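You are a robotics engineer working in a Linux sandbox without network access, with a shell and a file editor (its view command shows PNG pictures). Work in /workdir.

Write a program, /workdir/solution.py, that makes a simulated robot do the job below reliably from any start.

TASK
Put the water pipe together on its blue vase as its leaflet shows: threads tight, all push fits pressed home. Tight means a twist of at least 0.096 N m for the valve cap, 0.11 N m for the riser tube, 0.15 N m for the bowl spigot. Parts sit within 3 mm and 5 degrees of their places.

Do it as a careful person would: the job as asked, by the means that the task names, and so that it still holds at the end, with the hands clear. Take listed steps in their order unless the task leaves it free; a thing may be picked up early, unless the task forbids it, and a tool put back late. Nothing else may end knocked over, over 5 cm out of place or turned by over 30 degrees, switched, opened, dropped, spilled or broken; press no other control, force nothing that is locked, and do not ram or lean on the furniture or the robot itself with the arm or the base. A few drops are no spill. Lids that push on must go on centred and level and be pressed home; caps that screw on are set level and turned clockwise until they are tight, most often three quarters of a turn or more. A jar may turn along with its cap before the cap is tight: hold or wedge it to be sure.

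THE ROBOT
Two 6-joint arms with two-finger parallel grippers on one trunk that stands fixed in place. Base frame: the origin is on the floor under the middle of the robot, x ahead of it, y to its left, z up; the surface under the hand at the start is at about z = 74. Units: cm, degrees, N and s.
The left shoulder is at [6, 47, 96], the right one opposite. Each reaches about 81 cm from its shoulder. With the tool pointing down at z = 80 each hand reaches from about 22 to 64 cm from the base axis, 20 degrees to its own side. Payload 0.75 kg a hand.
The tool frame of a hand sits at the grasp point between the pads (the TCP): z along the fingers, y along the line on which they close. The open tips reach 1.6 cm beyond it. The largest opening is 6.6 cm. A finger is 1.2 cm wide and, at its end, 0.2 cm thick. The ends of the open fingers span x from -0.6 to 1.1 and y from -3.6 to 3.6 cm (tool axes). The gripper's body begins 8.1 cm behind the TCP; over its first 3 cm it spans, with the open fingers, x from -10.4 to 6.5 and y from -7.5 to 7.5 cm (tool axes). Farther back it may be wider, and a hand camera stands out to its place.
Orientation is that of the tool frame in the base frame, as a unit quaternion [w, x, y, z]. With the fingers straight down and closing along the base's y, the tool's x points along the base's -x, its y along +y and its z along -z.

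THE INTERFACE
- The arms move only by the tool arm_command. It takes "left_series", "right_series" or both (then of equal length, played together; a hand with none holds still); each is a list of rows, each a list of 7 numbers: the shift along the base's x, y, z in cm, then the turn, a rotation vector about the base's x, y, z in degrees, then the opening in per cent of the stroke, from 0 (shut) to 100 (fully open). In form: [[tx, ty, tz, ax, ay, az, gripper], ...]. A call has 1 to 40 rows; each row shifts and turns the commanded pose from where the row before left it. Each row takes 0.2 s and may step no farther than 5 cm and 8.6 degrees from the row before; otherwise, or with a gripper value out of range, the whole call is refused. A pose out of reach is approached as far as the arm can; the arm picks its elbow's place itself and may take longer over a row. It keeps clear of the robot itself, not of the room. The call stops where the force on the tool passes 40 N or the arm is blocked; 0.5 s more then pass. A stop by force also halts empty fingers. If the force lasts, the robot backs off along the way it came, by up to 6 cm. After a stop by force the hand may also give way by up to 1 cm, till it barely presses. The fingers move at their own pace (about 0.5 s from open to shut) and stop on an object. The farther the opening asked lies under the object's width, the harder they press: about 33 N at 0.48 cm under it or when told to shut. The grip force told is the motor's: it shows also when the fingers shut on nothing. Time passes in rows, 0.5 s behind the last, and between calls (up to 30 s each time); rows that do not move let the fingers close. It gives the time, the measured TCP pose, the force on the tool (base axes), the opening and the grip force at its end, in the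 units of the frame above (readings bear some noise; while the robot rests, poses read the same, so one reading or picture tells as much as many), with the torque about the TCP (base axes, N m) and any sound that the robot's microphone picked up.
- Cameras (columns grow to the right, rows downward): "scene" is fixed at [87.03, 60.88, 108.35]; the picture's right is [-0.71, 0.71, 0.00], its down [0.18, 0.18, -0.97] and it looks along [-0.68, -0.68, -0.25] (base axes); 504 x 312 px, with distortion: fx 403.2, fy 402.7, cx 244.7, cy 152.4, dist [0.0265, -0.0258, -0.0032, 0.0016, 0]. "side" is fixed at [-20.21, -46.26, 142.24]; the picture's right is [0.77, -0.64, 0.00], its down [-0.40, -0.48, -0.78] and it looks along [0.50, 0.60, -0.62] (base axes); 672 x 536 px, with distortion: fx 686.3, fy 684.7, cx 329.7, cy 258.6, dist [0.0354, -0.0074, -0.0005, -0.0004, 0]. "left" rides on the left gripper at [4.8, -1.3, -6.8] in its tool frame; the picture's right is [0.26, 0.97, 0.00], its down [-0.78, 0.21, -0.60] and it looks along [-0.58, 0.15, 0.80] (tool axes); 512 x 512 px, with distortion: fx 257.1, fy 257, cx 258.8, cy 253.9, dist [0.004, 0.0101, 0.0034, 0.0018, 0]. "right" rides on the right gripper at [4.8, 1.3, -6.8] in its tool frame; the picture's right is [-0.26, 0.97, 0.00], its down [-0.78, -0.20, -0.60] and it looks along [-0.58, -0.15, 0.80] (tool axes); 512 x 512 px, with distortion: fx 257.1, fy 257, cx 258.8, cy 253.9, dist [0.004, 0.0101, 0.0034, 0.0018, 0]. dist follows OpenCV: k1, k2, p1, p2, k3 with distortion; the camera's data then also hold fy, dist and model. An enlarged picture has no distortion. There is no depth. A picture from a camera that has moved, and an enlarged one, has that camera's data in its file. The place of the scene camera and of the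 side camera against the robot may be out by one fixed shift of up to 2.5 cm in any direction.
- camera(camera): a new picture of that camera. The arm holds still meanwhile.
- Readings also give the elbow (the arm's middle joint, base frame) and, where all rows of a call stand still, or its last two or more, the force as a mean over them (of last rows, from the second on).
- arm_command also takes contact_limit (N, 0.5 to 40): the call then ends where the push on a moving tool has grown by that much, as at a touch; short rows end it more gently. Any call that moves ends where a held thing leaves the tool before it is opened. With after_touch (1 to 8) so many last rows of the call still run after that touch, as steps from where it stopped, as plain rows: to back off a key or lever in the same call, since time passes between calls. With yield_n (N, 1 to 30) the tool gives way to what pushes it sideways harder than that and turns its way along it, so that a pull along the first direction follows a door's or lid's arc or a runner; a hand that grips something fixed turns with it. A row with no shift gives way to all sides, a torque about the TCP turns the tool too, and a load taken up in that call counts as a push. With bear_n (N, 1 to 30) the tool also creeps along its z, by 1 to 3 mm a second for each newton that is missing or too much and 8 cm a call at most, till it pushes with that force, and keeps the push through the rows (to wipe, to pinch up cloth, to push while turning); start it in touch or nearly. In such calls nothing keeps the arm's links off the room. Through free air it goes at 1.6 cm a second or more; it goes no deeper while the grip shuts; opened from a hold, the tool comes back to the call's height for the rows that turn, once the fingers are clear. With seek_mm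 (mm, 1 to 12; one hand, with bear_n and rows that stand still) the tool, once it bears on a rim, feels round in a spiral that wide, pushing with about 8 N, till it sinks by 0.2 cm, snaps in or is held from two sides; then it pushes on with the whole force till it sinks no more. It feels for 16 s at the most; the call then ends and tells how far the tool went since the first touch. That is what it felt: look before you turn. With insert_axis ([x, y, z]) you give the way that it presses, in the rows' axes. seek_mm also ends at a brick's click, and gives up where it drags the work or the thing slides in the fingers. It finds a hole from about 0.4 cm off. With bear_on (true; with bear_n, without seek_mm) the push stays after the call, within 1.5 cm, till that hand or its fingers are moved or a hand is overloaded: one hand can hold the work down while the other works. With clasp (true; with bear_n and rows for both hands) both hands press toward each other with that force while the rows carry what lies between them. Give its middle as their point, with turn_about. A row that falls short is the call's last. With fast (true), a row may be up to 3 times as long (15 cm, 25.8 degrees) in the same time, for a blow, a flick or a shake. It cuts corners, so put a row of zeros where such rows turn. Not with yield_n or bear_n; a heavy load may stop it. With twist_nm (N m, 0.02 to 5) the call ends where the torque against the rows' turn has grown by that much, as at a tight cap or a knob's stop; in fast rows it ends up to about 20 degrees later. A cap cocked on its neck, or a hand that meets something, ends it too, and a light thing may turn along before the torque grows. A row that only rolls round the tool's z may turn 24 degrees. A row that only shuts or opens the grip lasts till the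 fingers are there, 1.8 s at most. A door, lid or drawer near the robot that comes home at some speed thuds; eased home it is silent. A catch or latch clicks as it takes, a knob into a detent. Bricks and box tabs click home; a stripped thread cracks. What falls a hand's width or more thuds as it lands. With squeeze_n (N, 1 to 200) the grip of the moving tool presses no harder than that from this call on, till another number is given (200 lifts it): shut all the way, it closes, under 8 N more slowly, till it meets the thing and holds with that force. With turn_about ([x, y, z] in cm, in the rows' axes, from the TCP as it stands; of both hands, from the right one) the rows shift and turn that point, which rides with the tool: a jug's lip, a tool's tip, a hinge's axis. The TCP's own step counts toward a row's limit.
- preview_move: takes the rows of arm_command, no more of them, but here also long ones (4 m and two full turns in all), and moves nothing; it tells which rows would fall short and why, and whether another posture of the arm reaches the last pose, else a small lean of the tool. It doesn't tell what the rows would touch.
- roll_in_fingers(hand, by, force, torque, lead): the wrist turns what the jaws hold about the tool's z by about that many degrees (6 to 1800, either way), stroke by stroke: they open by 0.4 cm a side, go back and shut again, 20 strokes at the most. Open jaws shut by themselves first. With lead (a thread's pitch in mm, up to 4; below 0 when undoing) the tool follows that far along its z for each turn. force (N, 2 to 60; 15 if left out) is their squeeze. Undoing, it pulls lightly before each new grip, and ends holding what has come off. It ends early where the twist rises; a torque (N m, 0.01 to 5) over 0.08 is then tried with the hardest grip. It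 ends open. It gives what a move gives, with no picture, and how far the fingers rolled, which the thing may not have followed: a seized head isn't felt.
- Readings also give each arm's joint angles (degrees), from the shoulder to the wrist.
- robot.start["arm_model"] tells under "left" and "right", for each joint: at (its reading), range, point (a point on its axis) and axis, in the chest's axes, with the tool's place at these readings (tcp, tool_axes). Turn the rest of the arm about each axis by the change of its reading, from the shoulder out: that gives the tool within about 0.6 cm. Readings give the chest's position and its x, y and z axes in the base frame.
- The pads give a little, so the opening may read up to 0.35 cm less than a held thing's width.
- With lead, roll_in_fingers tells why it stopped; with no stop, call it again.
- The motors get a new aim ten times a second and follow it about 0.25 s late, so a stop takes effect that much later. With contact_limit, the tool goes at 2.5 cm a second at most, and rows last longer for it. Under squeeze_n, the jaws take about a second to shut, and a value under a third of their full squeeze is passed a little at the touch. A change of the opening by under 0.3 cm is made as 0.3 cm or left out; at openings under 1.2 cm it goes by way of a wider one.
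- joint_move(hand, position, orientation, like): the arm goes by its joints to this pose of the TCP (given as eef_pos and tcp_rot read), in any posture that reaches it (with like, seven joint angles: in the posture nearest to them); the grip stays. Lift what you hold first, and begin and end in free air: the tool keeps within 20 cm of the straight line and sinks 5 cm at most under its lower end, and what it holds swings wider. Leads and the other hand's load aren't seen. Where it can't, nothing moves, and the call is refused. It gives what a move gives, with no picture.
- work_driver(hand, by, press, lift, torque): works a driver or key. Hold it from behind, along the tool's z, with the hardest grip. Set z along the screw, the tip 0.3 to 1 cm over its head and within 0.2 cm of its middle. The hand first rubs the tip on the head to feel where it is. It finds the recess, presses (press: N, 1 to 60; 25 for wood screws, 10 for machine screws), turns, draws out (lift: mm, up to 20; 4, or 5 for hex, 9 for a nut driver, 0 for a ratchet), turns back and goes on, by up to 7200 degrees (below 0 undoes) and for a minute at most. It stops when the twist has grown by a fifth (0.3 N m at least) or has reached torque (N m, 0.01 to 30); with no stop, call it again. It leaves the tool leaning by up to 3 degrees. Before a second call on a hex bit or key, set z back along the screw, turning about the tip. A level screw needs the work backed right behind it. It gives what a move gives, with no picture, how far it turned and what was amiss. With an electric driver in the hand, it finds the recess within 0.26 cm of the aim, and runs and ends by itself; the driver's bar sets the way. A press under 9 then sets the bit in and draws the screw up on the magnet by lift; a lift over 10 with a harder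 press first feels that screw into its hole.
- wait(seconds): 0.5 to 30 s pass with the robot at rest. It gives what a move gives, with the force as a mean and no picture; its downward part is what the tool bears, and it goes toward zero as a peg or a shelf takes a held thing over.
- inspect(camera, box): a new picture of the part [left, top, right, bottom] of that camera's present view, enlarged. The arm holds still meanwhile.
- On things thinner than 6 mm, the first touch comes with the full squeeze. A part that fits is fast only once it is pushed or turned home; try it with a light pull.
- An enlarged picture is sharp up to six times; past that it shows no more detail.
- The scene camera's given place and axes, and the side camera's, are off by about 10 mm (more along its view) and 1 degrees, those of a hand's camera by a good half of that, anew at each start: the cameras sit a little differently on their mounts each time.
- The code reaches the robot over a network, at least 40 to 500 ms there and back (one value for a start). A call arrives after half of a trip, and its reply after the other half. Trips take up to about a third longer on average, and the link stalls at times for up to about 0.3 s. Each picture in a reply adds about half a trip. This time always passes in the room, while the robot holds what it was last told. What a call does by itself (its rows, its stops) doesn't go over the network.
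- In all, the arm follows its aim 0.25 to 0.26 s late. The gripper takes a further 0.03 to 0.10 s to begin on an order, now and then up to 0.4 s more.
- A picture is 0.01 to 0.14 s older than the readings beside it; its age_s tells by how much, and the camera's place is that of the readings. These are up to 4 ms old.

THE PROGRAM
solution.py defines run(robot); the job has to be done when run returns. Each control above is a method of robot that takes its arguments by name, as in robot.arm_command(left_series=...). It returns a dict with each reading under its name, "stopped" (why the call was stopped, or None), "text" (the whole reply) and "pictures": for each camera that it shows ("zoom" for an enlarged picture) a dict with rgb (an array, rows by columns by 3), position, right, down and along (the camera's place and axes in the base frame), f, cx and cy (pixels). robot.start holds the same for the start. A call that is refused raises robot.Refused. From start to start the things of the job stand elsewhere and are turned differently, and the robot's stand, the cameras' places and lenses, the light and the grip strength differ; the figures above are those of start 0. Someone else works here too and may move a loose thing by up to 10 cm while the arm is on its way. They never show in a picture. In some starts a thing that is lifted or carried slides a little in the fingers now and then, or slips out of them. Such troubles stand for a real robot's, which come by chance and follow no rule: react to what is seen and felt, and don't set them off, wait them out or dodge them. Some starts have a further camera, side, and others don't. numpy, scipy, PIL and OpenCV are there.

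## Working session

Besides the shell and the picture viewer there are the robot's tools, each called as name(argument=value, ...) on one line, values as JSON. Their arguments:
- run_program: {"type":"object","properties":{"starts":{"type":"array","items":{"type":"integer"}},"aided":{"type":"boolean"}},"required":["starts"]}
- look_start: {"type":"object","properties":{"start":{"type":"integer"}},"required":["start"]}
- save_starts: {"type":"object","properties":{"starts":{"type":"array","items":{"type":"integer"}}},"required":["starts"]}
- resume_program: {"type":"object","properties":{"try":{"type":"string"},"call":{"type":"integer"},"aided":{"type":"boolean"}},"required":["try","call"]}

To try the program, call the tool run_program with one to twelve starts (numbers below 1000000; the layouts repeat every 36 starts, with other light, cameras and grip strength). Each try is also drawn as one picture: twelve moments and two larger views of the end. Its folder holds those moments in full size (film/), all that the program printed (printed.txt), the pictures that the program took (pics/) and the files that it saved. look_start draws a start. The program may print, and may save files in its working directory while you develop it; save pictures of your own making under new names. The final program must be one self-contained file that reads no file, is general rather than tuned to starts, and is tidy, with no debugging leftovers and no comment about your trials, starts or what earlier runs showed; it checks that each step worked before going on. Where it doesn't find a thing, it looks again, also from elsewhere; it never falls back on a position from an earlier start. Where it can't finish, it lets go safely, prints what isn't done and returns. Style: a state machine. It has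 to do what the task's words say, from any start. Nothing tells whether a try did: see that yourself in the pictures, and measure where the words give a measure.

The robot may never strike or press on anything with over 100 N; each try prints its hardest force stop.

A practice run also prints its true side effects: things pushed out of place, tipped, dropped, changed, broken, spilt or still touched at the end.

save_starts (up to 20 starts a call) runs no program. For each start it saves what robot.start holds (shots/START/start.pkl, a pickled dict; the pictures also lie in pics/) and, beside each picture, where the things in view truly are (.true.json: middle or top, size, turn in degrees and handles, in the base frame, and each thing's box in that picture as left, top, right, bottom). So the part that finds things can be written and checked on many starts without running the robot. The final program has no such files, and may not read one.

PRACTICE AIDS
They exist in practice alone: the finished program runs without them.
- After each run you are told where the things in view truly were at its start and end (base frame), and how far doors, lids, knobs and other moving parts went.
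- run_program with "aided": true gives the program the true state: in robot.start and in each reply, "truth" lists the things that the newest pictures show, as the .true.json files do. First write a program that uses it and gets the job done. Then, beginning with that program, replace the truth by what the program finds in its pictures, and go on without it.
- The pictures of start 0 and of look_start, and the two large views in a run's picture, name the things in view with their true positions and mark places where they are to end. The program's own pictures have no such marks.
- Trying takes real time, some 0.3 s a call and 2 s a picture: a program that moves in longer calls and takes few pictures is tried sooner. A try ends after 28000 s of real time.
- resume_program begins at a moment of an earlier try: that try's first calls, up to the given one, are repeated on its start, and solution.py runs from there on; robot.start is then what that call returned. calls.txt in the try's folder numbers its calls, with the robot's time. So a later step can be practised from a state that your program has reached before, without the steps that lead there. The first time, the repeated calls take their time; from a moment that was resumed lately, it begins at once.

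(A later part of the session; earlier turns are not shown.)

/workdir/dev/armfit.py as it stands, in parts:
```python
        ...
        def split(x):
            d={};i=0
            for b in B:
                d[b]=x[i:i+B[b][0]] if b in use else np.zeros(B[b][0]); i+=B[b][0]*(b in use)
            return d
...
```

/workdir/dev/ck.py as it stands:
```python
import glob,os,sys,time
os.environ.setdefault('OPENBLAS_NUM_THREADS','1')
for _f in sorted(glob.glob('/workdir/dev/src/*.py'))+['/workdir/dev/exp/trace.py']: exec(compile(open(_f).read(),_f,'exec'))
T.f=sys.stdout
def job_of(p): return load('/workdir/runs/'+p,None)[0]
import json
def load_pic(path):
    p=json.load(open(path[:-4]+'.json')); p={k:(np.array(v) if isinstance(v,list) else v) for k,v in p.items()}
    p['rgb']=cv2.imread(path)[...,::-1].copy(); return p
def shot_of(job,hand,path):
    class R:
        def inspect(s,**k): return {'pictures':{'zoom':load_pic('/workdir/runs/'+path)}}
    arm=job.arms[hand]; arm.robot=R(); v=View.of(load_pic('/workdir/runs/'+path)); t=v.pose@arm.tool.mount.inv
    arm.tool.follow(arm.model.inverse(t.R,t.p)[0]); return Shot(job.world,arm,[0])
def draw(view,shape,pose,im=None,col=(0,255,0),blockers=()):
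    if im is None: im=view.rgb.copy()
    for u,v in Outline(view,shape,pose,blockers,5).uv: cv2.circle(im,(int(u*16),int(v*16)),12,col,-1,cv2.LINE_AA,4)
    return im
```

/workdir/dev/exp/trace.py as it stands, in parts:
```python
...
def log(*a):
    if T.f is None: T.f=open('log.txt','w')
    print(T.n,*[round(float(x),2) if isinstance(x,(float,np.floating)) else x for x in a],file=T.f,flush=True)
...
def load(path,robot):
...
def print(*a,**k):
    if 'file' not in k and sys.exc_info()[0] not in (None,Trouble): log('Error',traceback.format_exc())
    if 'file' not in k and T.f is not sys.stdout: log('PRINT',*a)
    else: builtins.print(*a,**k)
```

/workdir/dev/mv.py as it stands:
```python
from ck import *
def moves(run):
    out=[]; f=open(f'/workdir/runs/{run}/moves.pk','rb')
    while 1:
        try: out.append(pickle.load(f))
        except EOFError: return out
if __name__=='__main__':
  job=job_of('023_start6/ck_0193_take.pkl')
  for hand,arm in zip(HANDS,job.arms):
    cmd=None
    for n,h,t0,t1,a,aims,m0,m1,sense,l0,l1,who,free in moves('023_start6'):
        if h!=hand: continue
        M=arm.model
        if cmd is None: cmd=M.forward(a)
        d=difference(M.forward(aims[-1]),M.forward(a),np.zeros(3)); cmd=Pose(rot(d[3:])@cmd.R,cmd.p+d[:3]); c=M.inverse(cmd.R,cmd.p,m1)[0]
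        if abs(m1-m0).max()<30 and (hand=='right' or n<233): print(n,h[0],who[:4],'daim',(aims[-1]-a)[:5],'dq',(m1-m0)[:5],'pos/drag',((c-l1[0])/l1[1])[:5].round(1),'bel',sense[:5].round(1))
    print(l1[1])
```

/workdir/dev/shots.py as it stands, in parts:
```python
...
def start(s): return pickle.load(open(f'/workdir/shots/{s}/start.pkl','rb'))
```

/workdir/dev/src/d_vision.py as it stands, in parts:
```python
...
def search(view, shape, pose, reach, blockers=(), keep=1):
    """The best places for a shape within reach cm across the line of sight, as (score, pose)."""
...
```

```bash
cd /workdir/dev; grep -n "^112[3-7] " ../runs/041_start45/log.txt | cut -c1-600; sed -n '1122,1128p' ../runs/041_start45/calls.txt | cut -c1-1500; cat exp/trace.py; cat src/a_geom.py
```

```text
1411:1123   check r orange seal ok 0.5 0.8 1 [ 43.74 -26.04  79.13] t0.8 loc [-0.38 -0.01  2.58] TRUE [43.0, -26.1, 79.4] t0 y-99
1412:1123 STATE carry orange seal 2116s cpu 398 282M
1413:1123 ERRAND right orange seal 3.24 fit [0.23 1.52] tilts 35.66 34.69
1414:1123 STATE fit orange seal 2116s cpu 398 282M
1415:1124    . arm_ r 40  [ 44.76 -29.92  81.59] F [ 0.5 -0.4 -2. ] Mz 0.06 w 2.15 1.0  {'right hand out of reach, approached as far as the arm can': "row 5 (row 5: the arm can't take that pose from this posture; short by 1.4 cm and 6.0 degrees)"}
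1416:1125    . arm_ r 27  [ 49.35 -18.81  84.96] F [ 2.4 -1.5  3.9] Mz -0.04 w 2.13 0.2  {'heard': 'pop'}
1417:1126    . arm_ r 40  [ 43.63 -18.94 102.39] F [ 1.4  0.7 -3.3] Mz 0.09 w 2.11 0.1  
1418:1127    . arm_ r 5  [ 43.66 -18.95 102.46] F [ 1.4  0.1 -1.1] Mz 0.04 w 2.11 0.1  
1122 2116.3 s arm_command
1123 2116.3 s inspect
1124 2120.4 s arm_command
1125 2126.5 s arm_command
1126 2135.1 s arm_command
1127 2136.7 s arm_command
1128 2136.8 s inspect


# ---- development tracing (not part of the final program)
import resource, pickle, time, os, sys, traceback
cv2.setNumThreads(1); resource.setrlimit(resource.RLIMIT_CPU,(1200,1200))
np.set_printoptions(precision=2,suppress=True,linewidth=220)
NAME={'water pipe vase':'vase','large white seal':'white seal','water pipe hub':'hub','valve ball':'ball','small black seal':'black seal','valve cap':'valve cap','hose spigot':'hose spigot','riser tube':'riser','brass collar':'collar','green stem bead':'bead','coal dish':'dish','bowl spigot':'bowl spigot','orange bowl seal':'orange seal','clay pipe head':'head','coal lid':'lid'}
J=[None]
class T: noise=0; pipe=[]; f=None; n=0; t=0; truth={}; fresh={}; pics=0; last=None
def log(*a):
    if T.f is None: T.f=open('log.txt','w')
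    print(T.n,*[round(float(x),2) if isinstance(x,(float,np.floating)) else x for x in a],file=T.f,flush=True)
USUAL=('eef_pos','tcp_rot','force','torque','width','angles','elbow','chest','time','text','pictures','truth','stopped','joints allow','stops so far')
class Spy:
    def __init__(s,robot): s.robot=robot; s.start=robot.start; s.Refused=robot.Refused
    def __getattr__(s,name):
        def call(**k):
            r=getattr(s.robot,name)(**k); T.n+=1; T.t=r.get('time',T.t)
            if r.get('truth'): T.fresh={NAME[t['name']]:t for t in r['truth'] if t['name'] in NAME}; T.truth.update(T.fresh)
            if name not in('camera','inspect'):
                T.last=r; h=k.get('hand') or ('left' if 'left_series' in k else 'right')
                log('   .',name[:4],h[0],len(k.get(h+'_series',[])),{a:b for a,b in k.items() if 'series' not in a and a!='hand'} or '',np.array(r[h+'_eef_pos']),'F',np.array(r[h+'_force']),'Mz',r[h+'_wrist_torque'][2],'w',r[h+'_width'],r[h+'_grip_force'],r['stopped'] or '',{a:b for a,b in r.items() if not any(u in a for u in USUAL)} or '')
            if r.get('heard'): T.noise=2
            if T.noise and name in('camera','inspect') and T.fresh: T.noise-=1; log('  Z',*[f"{n[:5]} {t['foot_top_z'][0]}/{t['centre'][2]}/{t['foot_top_z'][1]}" for n,t in T.fresh.items() if t['centre'][2]>82])
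            return r
        return call
def overlay(fit,text,size=300):
    view,shape,pose=fit.view,fit.shape,fit.pose
    uv=view.project(pose@shape.corners); lo,hi=np.maximum(uv.min(0),0),np.minimum(uv.max(0),view.size); s=max((hi-lo).max()*1.3,20); c=(lo+hi)/2; k=size/s
    M=np.array([[k,0,size/2-k*c[0]],[0,k,size/2-k*c[1]]]); im=cv2.warpAffine(view.rgb,M,(size,size),flags=cv2.INTER_CUBIC)
    if hasattr(fit,'agreement') and len(fit.agreement)==len(fit.outline.uv):
        for (u,v),a in zip(fit.outline.uv*k+M[:,2],fit.agreement): cv2.circle(im,(int(u*16),int(v*16)),10,(0,255,0) if a>.35 else (255,0,0),-1,cv2.LINE_AA,4)
    im=np.ascontiguousarray(im[::-1,::-1,::-1]); cv2.putText(im,text,(3,14),0,.45,(0,255,255),1)
    T.pics+=1; cv2.imwrite(f'fit_{T.n:04d}_{T.pics:04d}_{text.split(":")[0].replace(" ","_")}.jpg',im)
def after(cls,name):
    def wrap_(hook):
        old=getattr(cls,name)
        def new(*a,**k): r=old(*a,**k); hook(r,*a,**k); return r
        new.__name__=name; setattr(cls,name,new)
    return wrap_
def told(th):
    t=T.fresh.get(th.name)
    return f"{th.middle} t{angle(th.pose.axis,EZ):.1f}"+(f" loc {th.local.p}" if th.parent else '')+(f" TRUE {t['centre']} t{t['tilt']} y{t['yaw']:.0f}" if t else '')
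@after(Shot,'match')
def _(fit,shot,frame,shape,*a):
    if not a: T.fit=fit
@after(World,'check')
def _(r,world,shot,th,*a,**k):
    f=r or T.fit
    if f is not T.fit: log('  MOVED',th.name,T.fit.score)
    if r is None and f.share<.15: return
    if th.base.name=='vase' and th is not J[0].newest and r is not False and sys._getframe(2).f_code.co_name in('<listcomp>','look_at_pipe'):
        T.pipe.append(f"{th.name[:3]}{'' if r else '?'}{int(f.score*100)}"+(f"!{f.surprise:.0f}" if getattr(f,'surprise',0)>8 else '')); return
    if T.pipe:
        h=world.things['hub']; h=h if h.parent and h is not J[0].newest else world.things['vase']; t=T.fresh.get(h.name) or T.fresh.get('vase')
        log('  pipe',*T.pipe,h.middle[:2],f"{heading(h.pose.R[:,0]):.0f}",*((t['centre'],t['yaw'],f"t{t['tilt']}") if t else ())); T.pipe=[]
    if not QUIET[0] or r is False: 
        log('  check',shot.arm.hand[0],th.name,'ok' if r else r,f.score,f.share,round(getattr(f,'surprise',-1)),told(th)); overlay(f,f'{th.name}: {T.n} {f.score:.2f} {"ok" if r else r}')
QUIET=[0]
_review=World.review
def review(w,s): QUIET[0]=1; _review(w,s); QUIET[0]=0
World.review=review
@after(World,'admit')
def _(r,world,shot,th,fit): log('  FOUND',shot.arm.hand[0],th.name,fit.score,'weak',fit.weakest(),told(th)); overlay(fit,f'found {th.name}: {T.n} {fit.score:.2f}')
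@after(Planner,'turning')
def _(r,job,step):
    if r[2]: log('HOLD',r[2].cost,r[2].grip.pose@PINCH,r[2].grip.pose.axis,len(r[1]))
@after(Job,'in_place')
def _(r,job,step,arm): log('CONFIRM',step.name,bool(r),job.height(step),angle(job.things[step.name].local.axis,EZ),job.unsnapped())
@after(Shot,'sheet')
def _(r,shot): log('  sheet',r[0],r[1].p,heading(r[1].R[:,0]))
class Saver(pickle.Pickler):
    def persistent_id(s,o):
        if isinstance(o,Spy): return ('robot',0)
        if isinstance(o,type) and globals().get(o.__name__) is o: return ('cls',o.__name__)
        if isinstance(o,Shape): return ('shape',[k for k in SHAPES if SHAPES[k] is o][0])
        if isinstance(o,Step): return ('step',STEPS.index(o))
def save(job,state):
    with open(f'ck_{T.n:04d}_{state}.pkl','wb') as f: Saver(f).dump((job,state,T.n))
def load(path,robot):
    class L(pickle.Unpickler):
        def persistent_load(s,i): return {'robot':lambda k:robot,'cls':globals().get,'shape':SHAPES.get,'step':STEPS.__getitem__}[i[0]](i[1])
    job,state,T.n=L(open(path,'rb')).load()
    for k,v in dict(mishaps=(Trouble,),ready=job.__dict__.get('site') is None,states=0,bumps=[],pressed=[],mended=job.world.sounds['pop'],checks=collections.Counter()).items(): job.__dict__.setdefault(k,v)
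    if job.__dict__.get('site') is None: job.site=job.things['vase'].pose.p
    if not hasattr(job.world,'sounds'):
        done=[s for s in STEPS if s not in job.todo]; job.presses=0; job.target=None; job.worker=job.arms[0]
        job.world.sounds=job.arms[0].sounds=job.arms[1].sounds=collections.Counter(snap=sum(bool(s.press) for s in done))
        for s in done: job.attach(s,0,.015,.25)
        if done: job.things['vase'].jostle(.5)
    return job,state
@after(Arm,'glide')
def _(r,arm,pose,*a,**k):
  if T.f is not sys.stdout: T.f.seek(T.f.tell()-1); print(' miss',(10*(arm.tool.pose@PINCH-pose@PINCH)).round(1),file=T.f)
def traced(job,state,stop=None):
    J[0]=job
    while state:
        log('STATE',state.__name__,job.todo[0].name if job.todo else '',f'{T.t:.0f}s cpu {time.process_time():.0f} {resource.getrusage(0).ru_maxrss>>10}M'); save(job,state.__name__)
        if stop and stop(job,state.__name__): return
        try: state=job.attempt(state)
        except Exception: log(traceback.format_exc()); return
        e=job.errand
        if state and state.__name__ in('take','offer','fit','set_down','tug') and e and e.cost<np.inf: log('ERRAND',e.arm.hand,e.thing.name,e.cost,'fit' if job.arrive.__name__=='fit' and not e.onward else e.goal.p,(e.grip.pose@PINCH)[::2],'tilts',angle((e.start@e.grip.pose).axis,-EZ),angle((e.goal@e.grip.pose).axis,-EZ))
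def begin(robot,ck=None,stop=None):
    robot=Spy(robot)
    if ck: job,state=load('/workdir/runs/'+ck,robot); job.robot=robot
    else:
        job,state=Job(robot),'survey'
        for a in job.arms: a.lens.rgb=None
    return job,getattr(job,state)
_play=Arm.play
def play(arm,aims,pace,**k):
    a,m,t=arm.aim.copy(),arm.tool.motors.copy(),T.t; r=_play(arm,aims,pace,**k)
    with open('moves.pk','ab') as f: pickle.dump((T.n,arm.hand,t,T.t,a,np.array(aims),m,arm.tool.motors.copy(),arm.sense.copy(),arm.lag(m),arm.lag(arm.tool.motors),sys._getframe(1).f_code.co_name,sys._getframe(1).f_locals.get('free')),f)
    return r
Arm.play=play
Arm.steadies=False; Arm.failures=[]; Job.tries=Job.carries=0
import builtins
def print(*a,**k):
    if 'file' not in k and sys.exc_info()[0] not in (None,Trouble): log('Error',traceback.format_exc())
    if 'file' not in k and T.f is not sys.stdout: log('PRINT',*a)
    else: builtins.print(*a,**k)
import collections
import contextlib
import functools
import itertools
import math
import operator
import re

import cv2
import numpy as np
from scipy import ndimage
from scipy.sparse.csgraph import dijkstra
from scipy.spatial import ConvexHull, cKDTree
from scipy.spatial.distance import cdist
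from scipy.spatial.transform import Rotation

# ---------------------------------------------------------------- geometry

EX, EY, EZ = np.eye(3)
HANDS = ("left", "right")
OTHER = {"left": "right", "right": "left"}
norm = np.linalg.norm
first = operator.itemgetter(0)
price = operator.attrgetter("cost")


def unit(v):
    v = np.asarray(v, float)
    return v / np.maximum(norm(v, axis=-1, keepdims=True), 1e-12)


def cross(a, b):
    a, b = np.asarray(a, float), np.asarray(b, float)
    return a[..., [1, 2, 0]] * b[..., [2, 0, 1]] - a[..., [2, 0, 1]] * b[..., [1, 2, 0]]


def rot(vector):
    """Rotation matrix of a rotation vector in degrees."""
    return cv2.Rodrigues(np.radians(np.asarray(vector, float)))[0]


def rotvec(R):
    return Rotation.from_matrix(R).as_rotvec(degrees=True)


def angle(a, b):
    return math.degrees(math.acos(min(1.0, max(-1.0, float(unit(a) @ unit(b))))))


def swing(a, b):
    """The shortest rotation that takes direction a to direction b."""
    axis = cross(a, b)
    if norm(axis) < 1e-9:
        axis = cross(a, EX if abs(unit(a)[0]) < 0.9 else EY)
    return rot(unit(axis) * angle(a, b))


def wrap(degrees):
    return (degrees + 180.0) % 360.0 - 180.0


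def heading(v):
    return math.degrees(math.atan2(v[1], v[0]))


def level(degrees):
    """The level unit vector with this heading."""
    return np.array([math.cos(math.radians(degrees)), math.sin(math.radians(degrees)), 0.0])


class Pose:
    """A rigid placement: rotation R and origin p."""

    def __init__(self, R=np.eye(3), p=(0, 0, 0)):
        self.R, self.p = np.array(R, float), np.array(p, float)

    def __matmul__(self, other):
        if isinstance(other, Pose):
            return Pose(self.R @ other.R, self.R @ other.p + self.p)
        return np.asarray(other, float) @ self.R.T + self.p

    @property
    def inv(self):
        return Pose(self.R.T, -self.R.T @ self.p)

    @property
    def axis(self):
        return self.R[:, 2]

    def shifted(self, by):
        return Pose(self.R, self.p + by)

    def turned(self, R, about):
        return Pose(R @ self.R, R @ (self.p - about) + about)

    def toward(self, other, share):
        return Pose(rot(rotvec(other.R @ self.R.T) * share) @ self.R, self.p + (other.p - self.p) * share)


def difference(pose, other, point):
    """The shift of a body point (cm) and the turn (degrees) from the other pose to this one."""
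    return np.r_[pose @ point - other @ point, np.degrees(cv2.Rodrigues(pose.R @ other.R.T)[0].ravel())]


def nudged(pose, change, point):
    return pose.turned(rot(change[3:]), pose @ point).shifted(change[:3])


def spun_like(pose, other):
    """A round thing's pose, turned about its own axis to be as like the other pose as it can."""
    return Pose(swing(other.axis, pose.axis) @ other.R, pose.p)


def tool_axes(azimuth, tilt=0.0, roll=0.0):
    """Fingers down, then leaning by tilt so that they point toward azimuth, then rolled."""
    return rot(EZ * azimuth) @ rot(EY * (180.0 - tilt)) @ rot(EZ * roll)


def turns(axis, a):
    """A stack of rotations by the angles a (radians) about y (axis 1) or z (axis 2)."""
    R = np.zeros(np.shape(a) + (3, 3))
    i, j = (2, 0) if axis == 1 else (0, 1)
    R[..., axis, axis] = 1.0
    R[..., i, i] = R[..., j, j] = np.cos(a)
    R[..., j, i] = np.sin(a)
    R[..., i, j] = -R[..., j, i]
    return R


class Kinematics:
    """One arm: waist, shoulder, elbow and a three-joint wrist. Takes single postures or stacks."""

    MOVING = [0, 1, 3, 4, 5, 6]

    def __init__(self, start, hand):
        model = start["arm_model"][hand]
        chest = np.array(start["chest position"])
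        point = np.array(model["point"]) + chest
        self.side = float(np.sign(model["axis"][0][2]))
        self.limits = np.array(model["range"])[self.MOVING]
        self.shoulder = point[1]
        upper = point[3] - point[1]
        self.upper = norm(upper)
        self.fore = norm(point[5] - point[3])
        self.hand = norm(np.array(model["tcp"]) + chest - point[5])
        out = upper @ level(self.side * model["at"][0])
        self.crank = math.atan2(out, upper[2]) - math.radians(model["at"][1])
        self.signs = np.array([self.side, 1, 1, self.side, 1, self.side])

    def chain(self, q):
        """Tool axes, TCP, elbow, wrist and the six joint axes."""
        a = np.moveaxis(np.radians(q) * self.signs, -1, 0)
        waist = turns(2, a[0])
        fore = waist @ turns(1, a[1] + a[2])
        rolled = fore @ turns(2, a[3])
        R = rolled @ turns(1, a[4]) @ turns(2, a[5])
        elbow = self.shoulder + self.upper * (waist @ turns(1, a[1] + self.crank))[..., 2]
        wrist = elbow + self.fore * fore[..., 2]
        axes = np.stack([waist[..., 2], waist[..., 1], waist[..., 1], fore[..., 2], rolled[..., 1], R[..., 2]], -2)
        return R, wrist + self.hand * R[..., 2], elbow, wrist, axes * self.signs[:, None]

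    def forward(self, q):
        return Pose(*self.chain(q)[:2])

    def jacobian(self, q, point=None):
        """Shift of a point on the tool (cm) and the tool's turn (degrees) for each degree of each joint."""
        _, tcp, elbow, wrist, axes = self.chain(q)
        on = np.array([self.shoulder, self.shoulder, elbow, wrist, wrist, wrist])
        return np.vstack([np.radians(cross(axes, (tcp if point is None else point) - on)).T, axes.T])

    def weights(self, q):
        """About the torque (N m) that the arm's own weight puts on each joint."""
        R, tcp, elbow, wrist, axes = self.chain(q)
        middles = np.array([(self.shoulder + elbow) / 2, (elbow + wrist) / 2, tcp + R @ [-1.2, 0, -12]])
        masses = np.array([[0.8, 0.7, 0.9]] * 2 + [[0, 0.7, 0.9]] + [[0, 0, 0.9]] * 3)
        on = np.array([self.shoulder, self.shoulder, elbow, wrist, wrist, wrist])
        return 0.098 * (cross(masses @ middles - masses.sum(1)[:, None] * on, -EZ) * axes).sum(1)

    def refined(self, q, doubt, pose, precision):
        """Joint angles known to within doubt, sharpened by a reading of the tool's pose (cm, degrees)."""
        weight = np.repeat(precision, 3) ** -2.0
        J = self.jacobian(q)
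        miss = difference(pose, self.forward(q), np.zeros(3))
        return q + np.linalg.solve(J.T * weight @ J + np.eye(6) / doubt ** 2, J.T @ (weight * miss))

    def inverse(self, R, p, near=None):
        """Joint angles, and the room (degrees) left to the nearest limit; below 0 it is out of reach."""
        w = p - self.hand * R[..., 2] - self.shoulder
        out, far = np.hypot(w[..., 0], w[..., 1]), norm(w, axis=-1)
        bend = np.arccos(np.clip((far ** 2 - self.upper ** 2 - self.fore ** 2) / (2 * self.upper * self.fore), -1, 1))
        lean = np.arctan2(out, w[..., 2]) - np.arctan2(self.fore * np.sin(bend), self.upper + self.fore * np.cos(bend))
        waist = np.arctan2(w[..., 1], w[..., 0])
        M = np.swapaxes(turns(2, waist) @ turns(1, lean + bend), -1, -2) @ R
        roll = np.arctan2(M[..., 1, 2], M[..., 0, 2])
        pitch = np.arccos(np.clip(M[..., 2, 2], -1, 1))
        spin = np.arctan2(M[..., 1, 0] - M[..., 0, 1], M[..., 0, 0] + M[..., 1, 1]) - roll
        q = wrap(np.degrees(np.stack([waist, lean - self.crank, bend + self.crank, roll, pitch, spin], -1)) * self.signs)
        flipped = wrap(q * [1, 1, 1, 1, -1, 1] + [0, 0, 0, 180, 0, 180])
        aim = 0.0 if near is None else np.asarray(near)[..., 3]
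        q = np.where((abs(flipped[..., 3] - aim) < abs(q[..., 3] - aim))[..., None], flipped, q)
        room = np.minimum(q - self.limits[:, 0], self.limits[:, 1] - q).min(-1)
        return q, np.minimum(room, np.degrees(bend) - 10.0 - 10.0 * np.maximum(far - self.upper - self.fore, 0))
```

```bash
cd /workdir/dev; cat > /tmp/m.py <<'E'
import pickle,sys,numpy as np
np.set_printoptions(precision=1,suppress=True,linewidth=200)
run,lo,hi=sys.argv[1],int(sys.argv[2]),int(sys.argv[3])
f=open(f'/workdir/runs/{run}/moves.pk','rb')
while 1:
    try: r=pickle.load(f)
    except EOFError: break
    if lo<=r[0]<=hi:
        print(r[0],r[1],r[-2],r[-1]); print(' from',r[4],'meas',r[6]); 
        last=None
        for a in r[5]:
            if last is None or abs(a-last).max()>.01: print('   ->',a)
            last=a
        print('  got',r[7])
E
cp /tmp/m.py mv.py; python3 mv.py 041_start45 1122 1128; python3 -c "
import pickle
s=pickle.load(open('/workdir/shots/0/start.pkl','rb'))
print(s['arm_model']['right']['range'])"; grep -c "can't take that pose" ../runs/04*/log.txt ../runs/038*/log.txt | grep -v ':0'; grep -h "can't take that pose" ../runs/0[34]*/log.txt | cut -c1-300 | tail -20
```

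```text
1122 right move False
 from [  24.3   26.6  129.8  -32.   -11.4 -160.3] meas [  24.4   27.   129.9  -33.   -10.9 -159.3]
   -> [  24.2   25.6  129.8  -33.1  -10.9 -159. ]
   -> [  24.2   21.3  130.1  -44.3   -7.8 -147.5]
   -> [  24.2   17.1  130.1  -63.7   -5.4 -127.8]
  got [  24.4   18.9  130.   -66.    -5.1 -125.7]
1125 right move True
 from [  24.2   17.1  130.1  -63.7   -5.4 -127.8] meas [  24.2   18.9  130.1  -66.1   -5.4 -125.9]
   -> [  23.9   17.5  129.5  -66.    -5.3 -125.6]
   -> [ 22.7 -11.3 122.4 -55.8  56.6 -26.7]
   -> [ 23.2 -10.5 122.4 -55.8  56.6 -26.7]
   -> [ 25.5   6.8  83.5  34.   78.7 108.5]
   -> [ 25.    6.8  83.5  34.   78.5 107.9]
   -> [ 21.6  15.2  81.2  35.6  75.2 101.5]
  got [  29.8   26.   100.2   18.2   28.1 -126.8]
1127 right move True
 from [  29.5   25.6   99.3   18.4   27.9 -127. ] meas [  29.8   26.   100.2   18.2   28.1 -126.8]
   -> [  29.5   24.3   99.3   18.4   28.1 -126.5]
   -> [ 21.6  13.9  81.2  35.6  75.4 102.1]
  got [ 23.5  13.3  86.1  34.2  72.3 102. ]
[[-175.0, 175.0], [-104.0, 70.0], [0.0, 0.0], [2.0, 178.0], [-175.0, 175.0], [-105.0, 126.0], [-175.0, 175.0]]
../runs/040_start37/log.txt:1
../runs/040_start43/log.txt:2
../runs/040_start44/log.txt:1
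../runs/040_start45/log.txt:2
../runs/040_start6/log.txt:1
../runs/041_start45/log.txt:1
../runs/041_start49/log.txt:3
../runs/041_start51/log.txt:1
../runs/041_start58/log.txt:1
../runs/041_start59/log.txt:2
../runs/041_start61/log.txt:2
../runs/038_start19/log.txt:1
../runs/038_start21/log.txt:3
../runs/038_start28/log.txt:1
../runs/038_start32/log.txt:1
842    . arm_ l 35  [ 40.18  -2.68 105.71] F [ 4.5 -5.4 -2.6] Mz 0.05 w 6.55 0.1  {'left hand out of reach, approached as far as the arm can': "row 8 (row 8: the arm can't take that pose from this posture; short by 2.0 cm and 4.0 degrees)"}
102    . arm_ l 40  [40.53 16.49 94.39] F [ 4.2 -4.3 -2.3] Mz -0.02 w 1.06 32.6  {'left hand out of reach, approached as far as the arm can': "row 17 (row 17: the arm can't take that pose from this posture; short by 0.8 cm and 4.0 degrees)"}
542    . arm_ l 32  [39.79  6.09 96.42] F [0.7 1.  2.4] Mz -0.04 w 6.61 0.0  {'left hand out of reach, approached as far as the arm can': "row 16 (row 16: the arm can't take that pose from this posture; short by 1.9 cm and 3.0 degrees)"}
632    . arm_ r 35  [ 47.39 -14.28  96.38] F [-0.2  1.1 -4.6] Mz 0.0 w 2.15 0.1  {'right hand out of reach, approached as far as the arm can': "row 11 (row 11: the arm can't take that pose from this posture; short by 1.0 cm and 2.0 degrees)"}
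646    . arm_ l 38  [39.56  5.49 97.84] F [-3.3  3.1  0.1] Mz -0.01 w 0.88 27.7  {'left hand out of reach, approached as far as the arm can': "row 23 (row 23: the arm can't take that pose from this posture; short by 2.3 cm and 5.0 degrees)"}
1271    . arm_ r 40  [ 35.65 -23.23  89.08] F [ 0.7 -1.4 -4.4] Mz 0.06 w 3.68 27.4  {'right hand out of reach, approached as far as the arm can': "row 22 (row 22: the arm can't take that pose from this posture; short by 1.6 cm and 8.0 degrees)"}
171    . arm_ r 40  [39.07 -9.23 89.38] F [-0.9  0.5 -6.5] Mz -0.05 w 2.25 32.7  {'right hand out of reach, approached as far as the arm can': "row 11 (row 11: the arm can't take that pose from this posture; short by 1.0 cm and 7.0 degrees)"}
261    . arm_ r 33  [ 46.12 -23.16 103.45] F [ 1.5 -1.3  1.6] Mz 0.05 w 6.6 0.1  {'right hand out of reach, approached as far as the arm can': "row 15 (row 15: the arm can't take that pose from this posture; short by 1.1 cm and 2.0 degrees)"}
297    . arm_ l 37  [47.79  3.74 89.82] F [-5.5  3.2  1.6] Mz 0.02 w 6.6 0.0  {'left hand out of reach, approached as far as the arm can': "row 18 (row 18: the arm can't take that pose from this posture; short by 2.0 cm and 3.0 degrees)"}
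152    . arm_ l 40  [42.19  4.63 92.64] F [0.4 0.4 2.6] Mz 0.03 w 6.61 0.0  {'left hand out of reach, approached as far as the arm can': "row 18 (row 18: the arm can't take that pose from this posture; short by 1.3 cm and 2.0 degrees)"}
1124    . arm_ r 40  [ 44.76 -29.92  81.59] F [ 0.5 -0.4 -2. ] Mz 0.06 w 2.15 1.0  {'right hand out of reach, approached as far as the arm can': "row 5 (row 5: the arm can't take that pose from this posture; short by 1.4 cm and 6.0 degrees)"}
207    . arm_ l 33  [44.98  8.27 94.76] F [-1.1  0.7  1.6] Mz 0.02 w 6.61 0.1  {'left hand out of reach, approached as far as the arm can': "row 17 (row 17: the arm can't take that pose from this posture; short by 3.6 cm and 7.0 degrees)"}
914    . arm_ l 40  [ 44.23   8.48 101.08] F [ 0.  -1.6  3.3] Mz -0.02 w 6.54 0.2  {'left hand out of reach, approached as far as the arm can': "row 21 (row 21: the arm can't take that pose from this posture; short by 0.9 cm and 3.0 degrees)"}
1230    . arm_ r 40  [ 28.57 -12.45  96.97] F [ 1.4 -0.2  1.4] Mz 0.05 w 3.81 0.1  {'right hand out of reach, approached as far as the arm can': "row 28 (row 28: the arm can't take that pose from this posture; short by 1.3 cm and 3.0 degrees)"}
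414    . arm_ l 40  [55.25 10.72 99.61] F [-3.3  3.5  1.8] Mz 0.06 w 6.56 0.1  {'left hand out of reach, approached as far as the arm can': "row 21 (row 21: the arm can't take that pose from this posture; short by 2.0 cm and 5.0 degrees)"}
354    . arm_ l 28  [42.51 -0.69 83.34] F [-2.2  5.3  3.6] Mz -0.07 w 4.1 0.1  {'left hand out of reach, approached as far as the arm can': "row 8 (row 8: the arm can't take that pose from this posture; short by 0.4 cm and 1.0 degrees)"}
1238    . arm_ r 40  [ 27.43 -11.83  98.82] F [0.9 0.9 1.9] Mz 0.04 w 3.89 0.0  {'right hand out of reach, approached as far as the arm can': "row 29 (row 29: the arm can't take that pose from this posture; short by 0.3 cm and 1.0 degrees)"}
1239    . arm_ r 13  [ 27.76 -11.48  98.36] F [-2.5 -4.9 -0.3] Mz 0.07 w 3.89 0.1  {'right hand out of reach, approached as far as the arm can': "row 1 (row 1: the arm can't take that pose from this posture; short by 0.6 cm and 1.0 degrees)"}
149    . arm_ l 37  [47.34 11.82 91.03] F [1.  0.5 1.2] Mz 0.0 w 6.59 0.0  {'left hand out of reach, approached as far as the arm can': "row 15 (row 15: the arm can't take that pose from this posture; short by 2.6 cm and 5.0 degrees)"}
968    . arm_ l 37  [ 30.7   -2.64 106.92] F [-2.7  4.9  0.2] Mz -0.08 w 6.55 0.0  {'left hand out of reach, approached as far as the arm can': "row 18 (row 18: the arm can't take that pose from this posture; short by 2.0 cm and 7.0 degrees)"}
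```

```bash
cd /workdir/dev; cat > /tmp/s.py <<'E'
import pickle,sys,glob,re,numpy as np
np.set_printoptions(precision=0,suppress=True,linewidth=200)
tot=cross=0
for d in sorted(glob.glob('/workdir/runs/04[01]_start*')+glob.glob('/workdir/runs/038_start*')):
    try: f=open(d+'/moves.pk','rb')
    except: continue
    bad={int(l.split()[0]):re.search(r'row \d+: .*degrees',l).group(0).replace("the arm can't take that pose from this posture",'') for l in open(d+'/log.txt') if "can't take that" in l}
    prev=0
    while 1:
        try: r=pickle.load(f)
        except EOFError: break
        path=np.vstack([r[4],r[5]]); tot+=1
        c=path[:,4].min()<5 and path[:,4].max()>-5
        cross+=c
        b=[v for k,v in bad.items() if prev<k<=r[0]]; prev=r[0]
        off=r[7]-r[5][-1]
        if b or abs(off).max()>8 and r[-2]=='move': print(d[-11:],r[0],'X' if c else '-',r[-1],'q4',path[0,4].round(),path[-1,4].round(),'off',off,b)
print(tot,cross)
E
python3 /tmp/s.py | cut -c1-170
```

```text
038_start19 149 X True q4 -30.0 60.0 off [ 10. -22.  39.  28. -61.  23.] ['row 7: ; short by 0.9 cm and 5.0 degrees']
038_start19 257 - False q4 44.0 49.0 off [-13.   7.  -9.   7.  -3. -17.] []
038_start21 332 X True q4 100.0 -28.0 off [-11. -10.  -2.   8.  29.   6.] ['row 15: ; short by 1.1 cm and 3.0 degrees']
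038_start21 567 X True q4 54.0 -45.0 off [  3.  -3. -13.   9.  46. -54.] ['row 10: ; short by 0.9 cm and 5.0 degrees']
038_start21 842 X True q4 -29.0 100.0 off [  47.   41.   -9.   53. -101.    4.] ['row 8: ; short by 2.0 cm and 4.0 degrees']
038_start28 103 X True q4 59.0 -58.0 off [  -2.  -18.  -19.   68.   59. -117.] ['row 17: ; short by 0.8 cm and 4.0 degrees']
038_start29 251 - True q4 39.0 52.0 off [ -9.  27. -35.  31. -11. -72.] []
038_start32 542 X True q4 100.0 -32.0 off [-14. -12.  -2.   7.  33. -24.] ['row 16: ; short by 1.9 cm and 3.0 degrees']
040_start37 219 - True q4 44.0 38.0 off [-20.  14. -13.   8.   8. -13.] []
040_start37 632 X True q4 -69.0 100.0 off [  30.   36.    9.    7. -100.   -9.] ['row 11: ; short by 1.0 cm and 2.0 degrees']
040_start43 646 X True q4 62.0 -22.0 off [-13. -16.   8.  -7.  23.  28.] ['row 23: ; short by 2.3 cm and 5.0 degrees']
040_start43 1272 X True q4 -35.0 77.0 off [  -5.   22.    2.   -2.   -1. -136.] ['row 22: ; short by 1.6 cm and 8.0 degrees']
040_start44 172 X True q4 -42.0 87.0 off [  19.   -4.   45.   11.  -87. -104.] ['row 11: ; short by 1.0 cm and 7.0 degrees']
040_start45 261 X True q4 66.0 -41.0 off [-14. -15. -21.  13.  42. -48.] ['row 15: ; short by 1.1 cm and 2.0 degrees']
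040_start45 297 X True q4 103.0 -16.0 off [-13. -17.  19.   5.  17. -16.] ['row 18: ; short by 2.0 cm and 3.0 degrees']
040_start51 154 - True q4 46.0 62.0 off [ 11.  41. -62. -40. -13. 105.] []
/040_start6 152 X True q4 102.0 -23.0 off [-17. -17.  15. -23.  24.  19.] ['row 18: ; short by 1.3 cm and 2.0 degrees']
041_start45 1125 X True q4 -5.0 75.0 off [   8.   11.   19.  -17.  -47. -228.] ['row 5: ; short by 1.4 cm and 6.0 degrees']
041_start49 207 X True q4 100.0 -33.0 off [-12. -13.  -1.  -5.  34.  22.] ['row 17: ; short by 3.6 cm and 7.0 degrees']
041_start49 914 X True q4 100.0 -38.0 off [-14. -13.  -2.  -9.  39.  43.] ['row 21: ; short by 0.9 cm and 3.0 degrees']
041_start49 1231 X True q4 105.0 -31.0 off [ -1. -17.   1. -23.  33.   7.] ['row 28: ; short by 1.3 cm and 3.0 degrees']
041_start51 415 X True q4 100.0 -46.0 off [-12. -21.   6.   4.  46.  38.] ['row 21: ; short by 2.0 cm and 5.0 degrees']
041_start52 210 - True q4 69.0 71.0 off [ 2. -1.  9.  2. -9. -1.] []
041_start52 883 - False q4 27.0 36.0 off [-13.  -0.   2.  10.  -8. -15.] []
041_start58 354 X True q4 -28.0 38.0 off [  9. -13.  20.  25. -39.  24.] ['row 8: ; short by 0.4 cm and 1.0 degrees']
041_start59 1239 X True q4 90.0 -34.0 off [ -0. -17.  -1. -32.  34.  12.] ['row 29: ; short by 0.3 cm and 1.0 degrees', 'row 1: ; short by 0.6 cm and 1.0 degrees']
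041_start61 149 X True q4 100.0 -28.0 off [-17. -20.  15.   9.  29. -26.] ['row 15: ; short by 2.6 cm and 5.0 degrees']
041_start61 968 X True q4 26.0 -43.0 off [ -6. -30.  14. -21.  43. -30.] ['row 18: ; short by 2.0 cm and 7.0 degrees']
21665 775
```

```bash
cd /workdir/dev; W=200 ./rg 041_start51 604 677 | cut -c1-200 | grep -v "^6[0-9][0-9] Z"
```

```text
604 CONFIRM hose spigot False 0.11 0.21 0
605 l 32 [37.71 -4.34 92.53] F [-2.4 3.8 1.9] w 6.59 0.0 
606 pipe vas53 whi82 val54 bla75 hub53 [42.32 -15.35] 120 [41.0 -16.5 83.0] 119.0 t0
606 l hose spigot ok 0.45 0.9 0 [40.25 -11.8 90.61] t0.5 loc [-0.01 -0.01 0.52] TRUE [39.0 -12.9 90.6] t0
607 pipe whi88 val56 bla84 hub50 [42.32 -15.34] 120 [41.0 -16.5 83.0] 119.0 t0
607 l hose spigot ok 0.47 0.9 0 [40.24 -11.77 90.6] t0.4 loc [0.01 0. 0.52] TRUE [39.0 -12.9 90.6] t0
607 CONFIRM hose spigot True 0.02 0.31 0
607 STATE choose riser 1486s cpu 358 279M
607 ERRAND right riser 24.07 fit [-0.07 0.43] tilts 34.0 34.0
607 STATE tug riser 1486s cpu 375 279M
608 r 32 [66.59 -21.17 79.63] F [1.5 2. 2.2] w 4.4 0.1 
609 r riser ok 0.4 0.92 1 [70.42 -13.65 74.6] t87.4 TRUE [32.1 25.0 75.0] t99
611 r 8 [67.83 -20.43 77.03] F [-12.1 -4.7 3.] w 4.4 0.1 miss [-0.6 -0.7 -0.8]
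612 r riser None 0.3 0.38 -1 [70.42 -13.65 74.6] t87.4 TRUE [32.1 25.0 75.0] t99
613 r 5 [68.65 -19.7 75.76] F [-12.9 -4.7 3.6] w 4.4 0.0 miss [0. 1.7 -0.]
614 r 4 [68.82 -19.55 75.4] F [-14.1 -4.4 3.9] w 4.4 0.1 miss [-0.8 1.4 1.4]
615 r 5 [68.95 -19.62 75.4] F [-6.4 -2.4 2.5] w 4.4 0.1 miss [0.6 0.7 1.4]
616 r 1 [69.21 -20.12 75.37] F [-10.1 -3.6 2.3] w 0.0 25.8 
616 PRINT In 'tug': the fingers closed to 0.0 cm at the riser.
616 STATE recover riser 1527s cpu 376 279M
617 r 1 [69.25 -20.08 75.41] F [3.9 1.9 0.1] w 0.8 0.0 
618 r 9 [66.75 -21.22 79.36] F [11.8 4.9 -3.9] w 0.8 0.2 miss [-1.9 3.9 -2.]
618 STATE choose riser 1532s cpu 376 279M
618 ERRAND right riser 28.5 fit [-0.07 0.43] tilts 34.0 34.0
618 STATE tug riser 1532s cpu 392 279M
619 r 16 [66.41 -20.92 79.67] F [-1.6 -1.2 -2.8] w 4.4 0.0 
620 r riser False 0.39 0.6 36 [70.42 -13.65 74.6] t87.4 TRUE [32.1 25.0 75.0] t99
621 l 28 [53.58 -2.68 87.05] F [-4.8 5.1 2.1] w 6.59 0.0 
622 l riser ok 0.42 0.95 8 [70.8 -12.86 75.25] t89.0 TRUE [32.1 25.0 75.0] t99
622 PRINT In 'tug': the riser is not where it was.
622 STATE recover riser 1560s cpu 394 279M
623 r 1 [66.59 -20.78 80.07] F [4.6 1.7 -1.6] w 5.2 0.1 
624 r 4 [66.58 -20.81 79.12] F [-11.5 -4.6 2.3] w 5.2 0.0 miss [-1.8 -1.6 -6.7]
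624 STATE choose riser 1564s cpu 394 279M
624 ERRAND right riser 29.96 [23.82 -1.71 83.85] [0. 3.] tilts 40.21 86.65
624 STATE take riser 1564s cpu 396 279M
625 r 24 [66.09 -18.03 78.77] F [9.9 3.5 -3.1] w 1.9 0.0 
626 r riser ok 0.38 0.92 8 [70.56 -12.48 75.59] t89.1 TRUE [32.1 25.0 75.0] t99
628 r 8 [67.47 -16.64 77.72] F [-10.7 -5.6 1.7] w 1.9 0.1 miss [-1.2 -0.4 0.4]
629 r riser ok 0.38 0.87 2 [70.68 -12.38 75.54] t89.4 TRUE [32.1 25.0 75.0] t99
630 r 5 [68.6 -15.94 76.34] F [-12.6 -6.3 2.5] w 1.9 0.1 miss [0.3 0.3 -0.6]
631 r 4 [68.91 -15.77 75.91] F [-11.6 -6.7 2.7] w 1.9 0.0 miss [-0.1 0.3 -0.2]
632 r 1 [68.99 -15.79 75.95] F [-5.2 -2.3 1.6] w 0.0 25.2 
632 PRINT In 'take': the fingers closed to 0.0 cm at the riser.
632 STATE recover riser 1582s cpu 397 279M
633 r 1 [68.92 -15.79 75.88] F [-6.4 -2.9 0.1] w 0.8 0.0 
634 r 9 [66.26 -17.33 79.63] F [10.4 4.7 -2.8] w 0.8 0.1 miss [0.2 1.3 0.4]
634 STATE choose riser 1586s cpu 397 279M
634 ERRAND right riser 24.0 [23.82 -1.71 83.85] [0. 3.] tilts 40.02 86.65
634 STATE take riser 1586s cpu 398 279M
635 r 14 [66.15 -17.35 79.72] F [7.9 3.4 -3.] w 2.5 0.0 
636 r riser ok 0.38 0.9 3 [70.73 -11.73 75.64] t88.9 TRUE [32.1 25.0 75.0] t99
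638 r 9 [67.75 -15.93 77.74] F [-11.6 -5.9 2.8] w 2.5 0.0 miss [-0.2 -0.6 0.7]
639 r riser ok 0.38 0.89 2 [70.85 -11.71 75.51] t88.4 TRUE [32.1 25.0 75.0] t99
640 r 6 [68.61 -15.04 76.27] F [-12.1 -5.3 2.4] w 2.5 0.0 miss [-1.6 3. -0.3]
641 r 4 [68.93 -15.57 76.27] F [-7.3 -3. 1.6] w 2.5 0.1 miss [1.7 -2.4 -0.2]
642 r 5 [69.09 -15.26 75.97] F [-14.1 -6.3 3.4] w 2.5 0.0 miss [0. -1.3 1.2]
643 r 1 [69.08 -15.27 75.89] F [-10. -4.8 3.1] w 0.0 25.5 
643 PRINT In 'take': the fingers closed to 0.0 cm at the riser.
643 STATE recover riser 1606s cpu 400 279M
644 r 1 [69.06 -15.29 75.87] F [1.9 0.3 0.] w 0.8 0.1 
645 r 9 [66.12 -16.71 79.92] F [10.9 5.8 -3.9] w 0.8 0.0 miss [-0.4 2.6 -0.1]
645 STATE choose riser 1610s cpu 400 279M
645 ERRAND right riser 29.15 [24.13 -1.09 83.13] [0. 6.6] tilts 50.61 96.35
645 STATE take riser 1610s cpu 402 279M
646 l 36 [27.25 42.2 110.8] F [1.7 -1.5 1.5] w 6.59 0.1 
647 r 18 [65.74 -13.34 79.04] F [1.3 0.4 2.3] w 1.9 0.0 
648 r riser ok 0.51 0.6 2 [70.61 -12.14 75.51] t85.2 TRUE [32.1 25.0 75.0] t99
650 r 7 [67.01 -12.6 77.57] F [-8. -0.9 5.1] w 1.9 0.1 miss [-1.1 0.7 -0.4]
651 r riser ok 0.53 0.62 3 [70.44 -12.12 75.48] t86.3 TRUE [32.1 25.0 75.0] t99
652 r 6 [67.89 -11.95 76.38] F [-9.2 -4.1 3.3] w 1.9 0.0 miss [0.1 -0.2 0.1]
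653 r 4 [68.21 -11.74 75.97] F [-9. -3.3 3.6] w 1.9 0.1 miss [-0. -0.8 -0.4]
654 r 1 [68.2 -11.6 75.89] F [-7. -3.1 3.4] w 0.0 25.8 
654 PRINT In 'take': the fingers closed to 0.0 cm at the riser.
654 STATE recover riser 1635s cpu 403 279M
655 r 1 [68.24 -11.71 75.81] F [-5.4 -2.4 3.1] w 0.8 0.1 
656 r 9 [65.57 -13.42 78.94] F [9.6 3. -5.6] w 0.8 0.1 miss [0.8 0.7 0.9]
656 STATE choose riser 1639s cpu 403 279M
656 ERRAND right riser 24.86 [30.96 -1.3 93.44] [0. 3.] tilts 37.24 88.34
656 STATE take riser 1639s cpu 405 279M
657 r 40 [66.16 -17.35 79.72] F [0.3 0.3 -4.] w 2.5 0.1 
658 r 1 [66.18 -17.34 79.76] F [0.9 -0.3 -2.7] w 2.5 0.2 
659 r riser ok 0.4 0.58 13 [71.82 -11.99 76.05] t85.6 TRUE [32.1 25.0 75.0] t99
660 PRINT In 'take': the riser is not where it was.
660 STATE recover riser 1651s cpu 406 279M
661 r 1 [66.21 -17.32 79.93] F [1.4 -1.3 -3.6] w 3.3 0.0 
662 r 4 [66.29 -17.32 79.82] F [-10.2 -5.1 0.9] w 3.3 0.2 miss [-0.1 -0.2 -0.1]
662 STATE choose riser 1656s cpu 406 279M
662 ERRAND right riser 31.77 [30.96 -1.3 93.44] [0. 3.] tilts 46.11 88.34
662 STATE take riser 1656s cpu 408 279M
663 r 17 [67.07 -17.41 79.61] F [8.4 5.3 -4.6] w 2.5 0.1 
664 r riser ok 0.39 0.64 0 [71.82 -11.96 76.] t86.7 TRUE [32.1 25.0 75.0] t99
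666 r 9 [68.77 -16.69 77.58] F [-9.4 -5.1 3.1] w 2.5 0.0 miss [-1.1 0.1 -0.5]
667 r riser ok 0.37 0.69 5 [71.82 -11.72 76.1] t86.3 TRUE [32.1 25.0 75.0] t99
668 r 5 [69.93 -16.06 76.66] F [-11.4 -5.7 2.9] w 2.5 0.0 miss [-0.2 0.2 0.5]
669 r 4 [70.44 -15.86 76.52] F [-11.6 -6.9 5.5] w 2.5 0.7 miss [1. 0.9 3.5]
670 r 5 [70.49 -15.83 76.39] F [-1.3 -0.3 4.6] w 2.51 0.9 miss [1.3 1.3 2.5]
671 r 7 [70.27 -16.07 75.92] F [11.3 7.3 -3.2] w 2.5 0.1 miss [-0.8 -1.2 -2.6]
672 r 5 [70.36 -16.11 76.14] F [-7.1 -3.8 0.5] w 2.5 0.1 miss [0.2 -1.6 -0.3]
673 r 1 [70.28 -15.97 76.13] F [-3.5 -1.8 -0.2] w 0.0 25.6 
673 PRINT In 'take': the fingers closed to 0.0 cm at the riser.
673 STATE give_up riser 1679s cpu 409 279M
674 r 1 [70.35 -16.05 76.21] F [-1. -1.4 0.8] w 0.8 0.0 
675 r 8 [67.04 -17.44 79.47] F [9.9 5.3 -4.9] w 0.8 0.0 miss [-0.1 -1.7 -2.4]
675 STATE finish riser 1684s cpu 409 279M
676 l 16 [27.81 42.26 110.67] F [-2.9 2. -1.8] w 6.59 0.1 
677 r 33 [27.24 -43.95 110.55] F [3.9 1.3 2.7] w 0.8 0.1 
677 PRINT Not done: riser collar bead dish bowl spigot orange seal head lid
```

```bash
cd /workdir/dev; ls ../runs/041_start51/fit_06*riser* | head -30; ls ../runs/041_start51/ | grep -v "^ck_\|^fit_"; ls ../runs/041_start51/pics | tail -40 | tr '\n' ' '
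```

```text
../runs/041_start51/fit_0609_0136_riser.jpg
../runs/041_start51/fit_0612_0137_riser.jpg
../runs/041_start51/fit_0620_0138_riser.jpg
../runs/041_start51/fit_0622_0139_riser.jpg
../runs/041_start51/fit_0626_0140_riser.jpg
../runs/041_start51/fit_0629_0141_riser.jpg
../runs/041_start51/fit_0636_0142_riser.jpg
../runs/041_start51/fit_0639_0143_riser.jpg
../runs/041_start51/fit_0648_0144_riser.jpg
../runs/041_start51/fit_0651_0145_riser.jpg
../runs/041_start51/fit_0659_0146_riser.jpg
../runs/041_start51/fit_0664_0147_riser.jpg
../runs/041_start51/fit_0667_0148_riser.jpg
calls.txt
film
film.png
log.txt
moves.pk
pics
printed.txt
solution.py
667_zoom.json 667_zoom.png 669_zoom.json 669_zoom.png 670_zoom.json 670_zoom.png 672_zoom.json 672_zoom.png 681_zoom.json 681_zoom.png 683_zoom.json 683_zoom.png 687_zoom.json 687_zoom.png 688_zoom.json 688_zoom.png 690_zoom.json 690_zoom.png 697_zoom.json 697_zoom.png 698_zoom.json 698_zoom.png 700_zoom.json 700_zoom.png 710_zoom.json 710_zoom.png 711_zoom.json 711_zoom.png 713_zoom.json 713_zoom.png 721_zoom.json 721_zoom.png 722_zoom.json 722_zoom.png 726_zoom.json 726_zoom.png 727_zoom.json 727_zoom.png 729_zoom.json 729_zoom.png 
```

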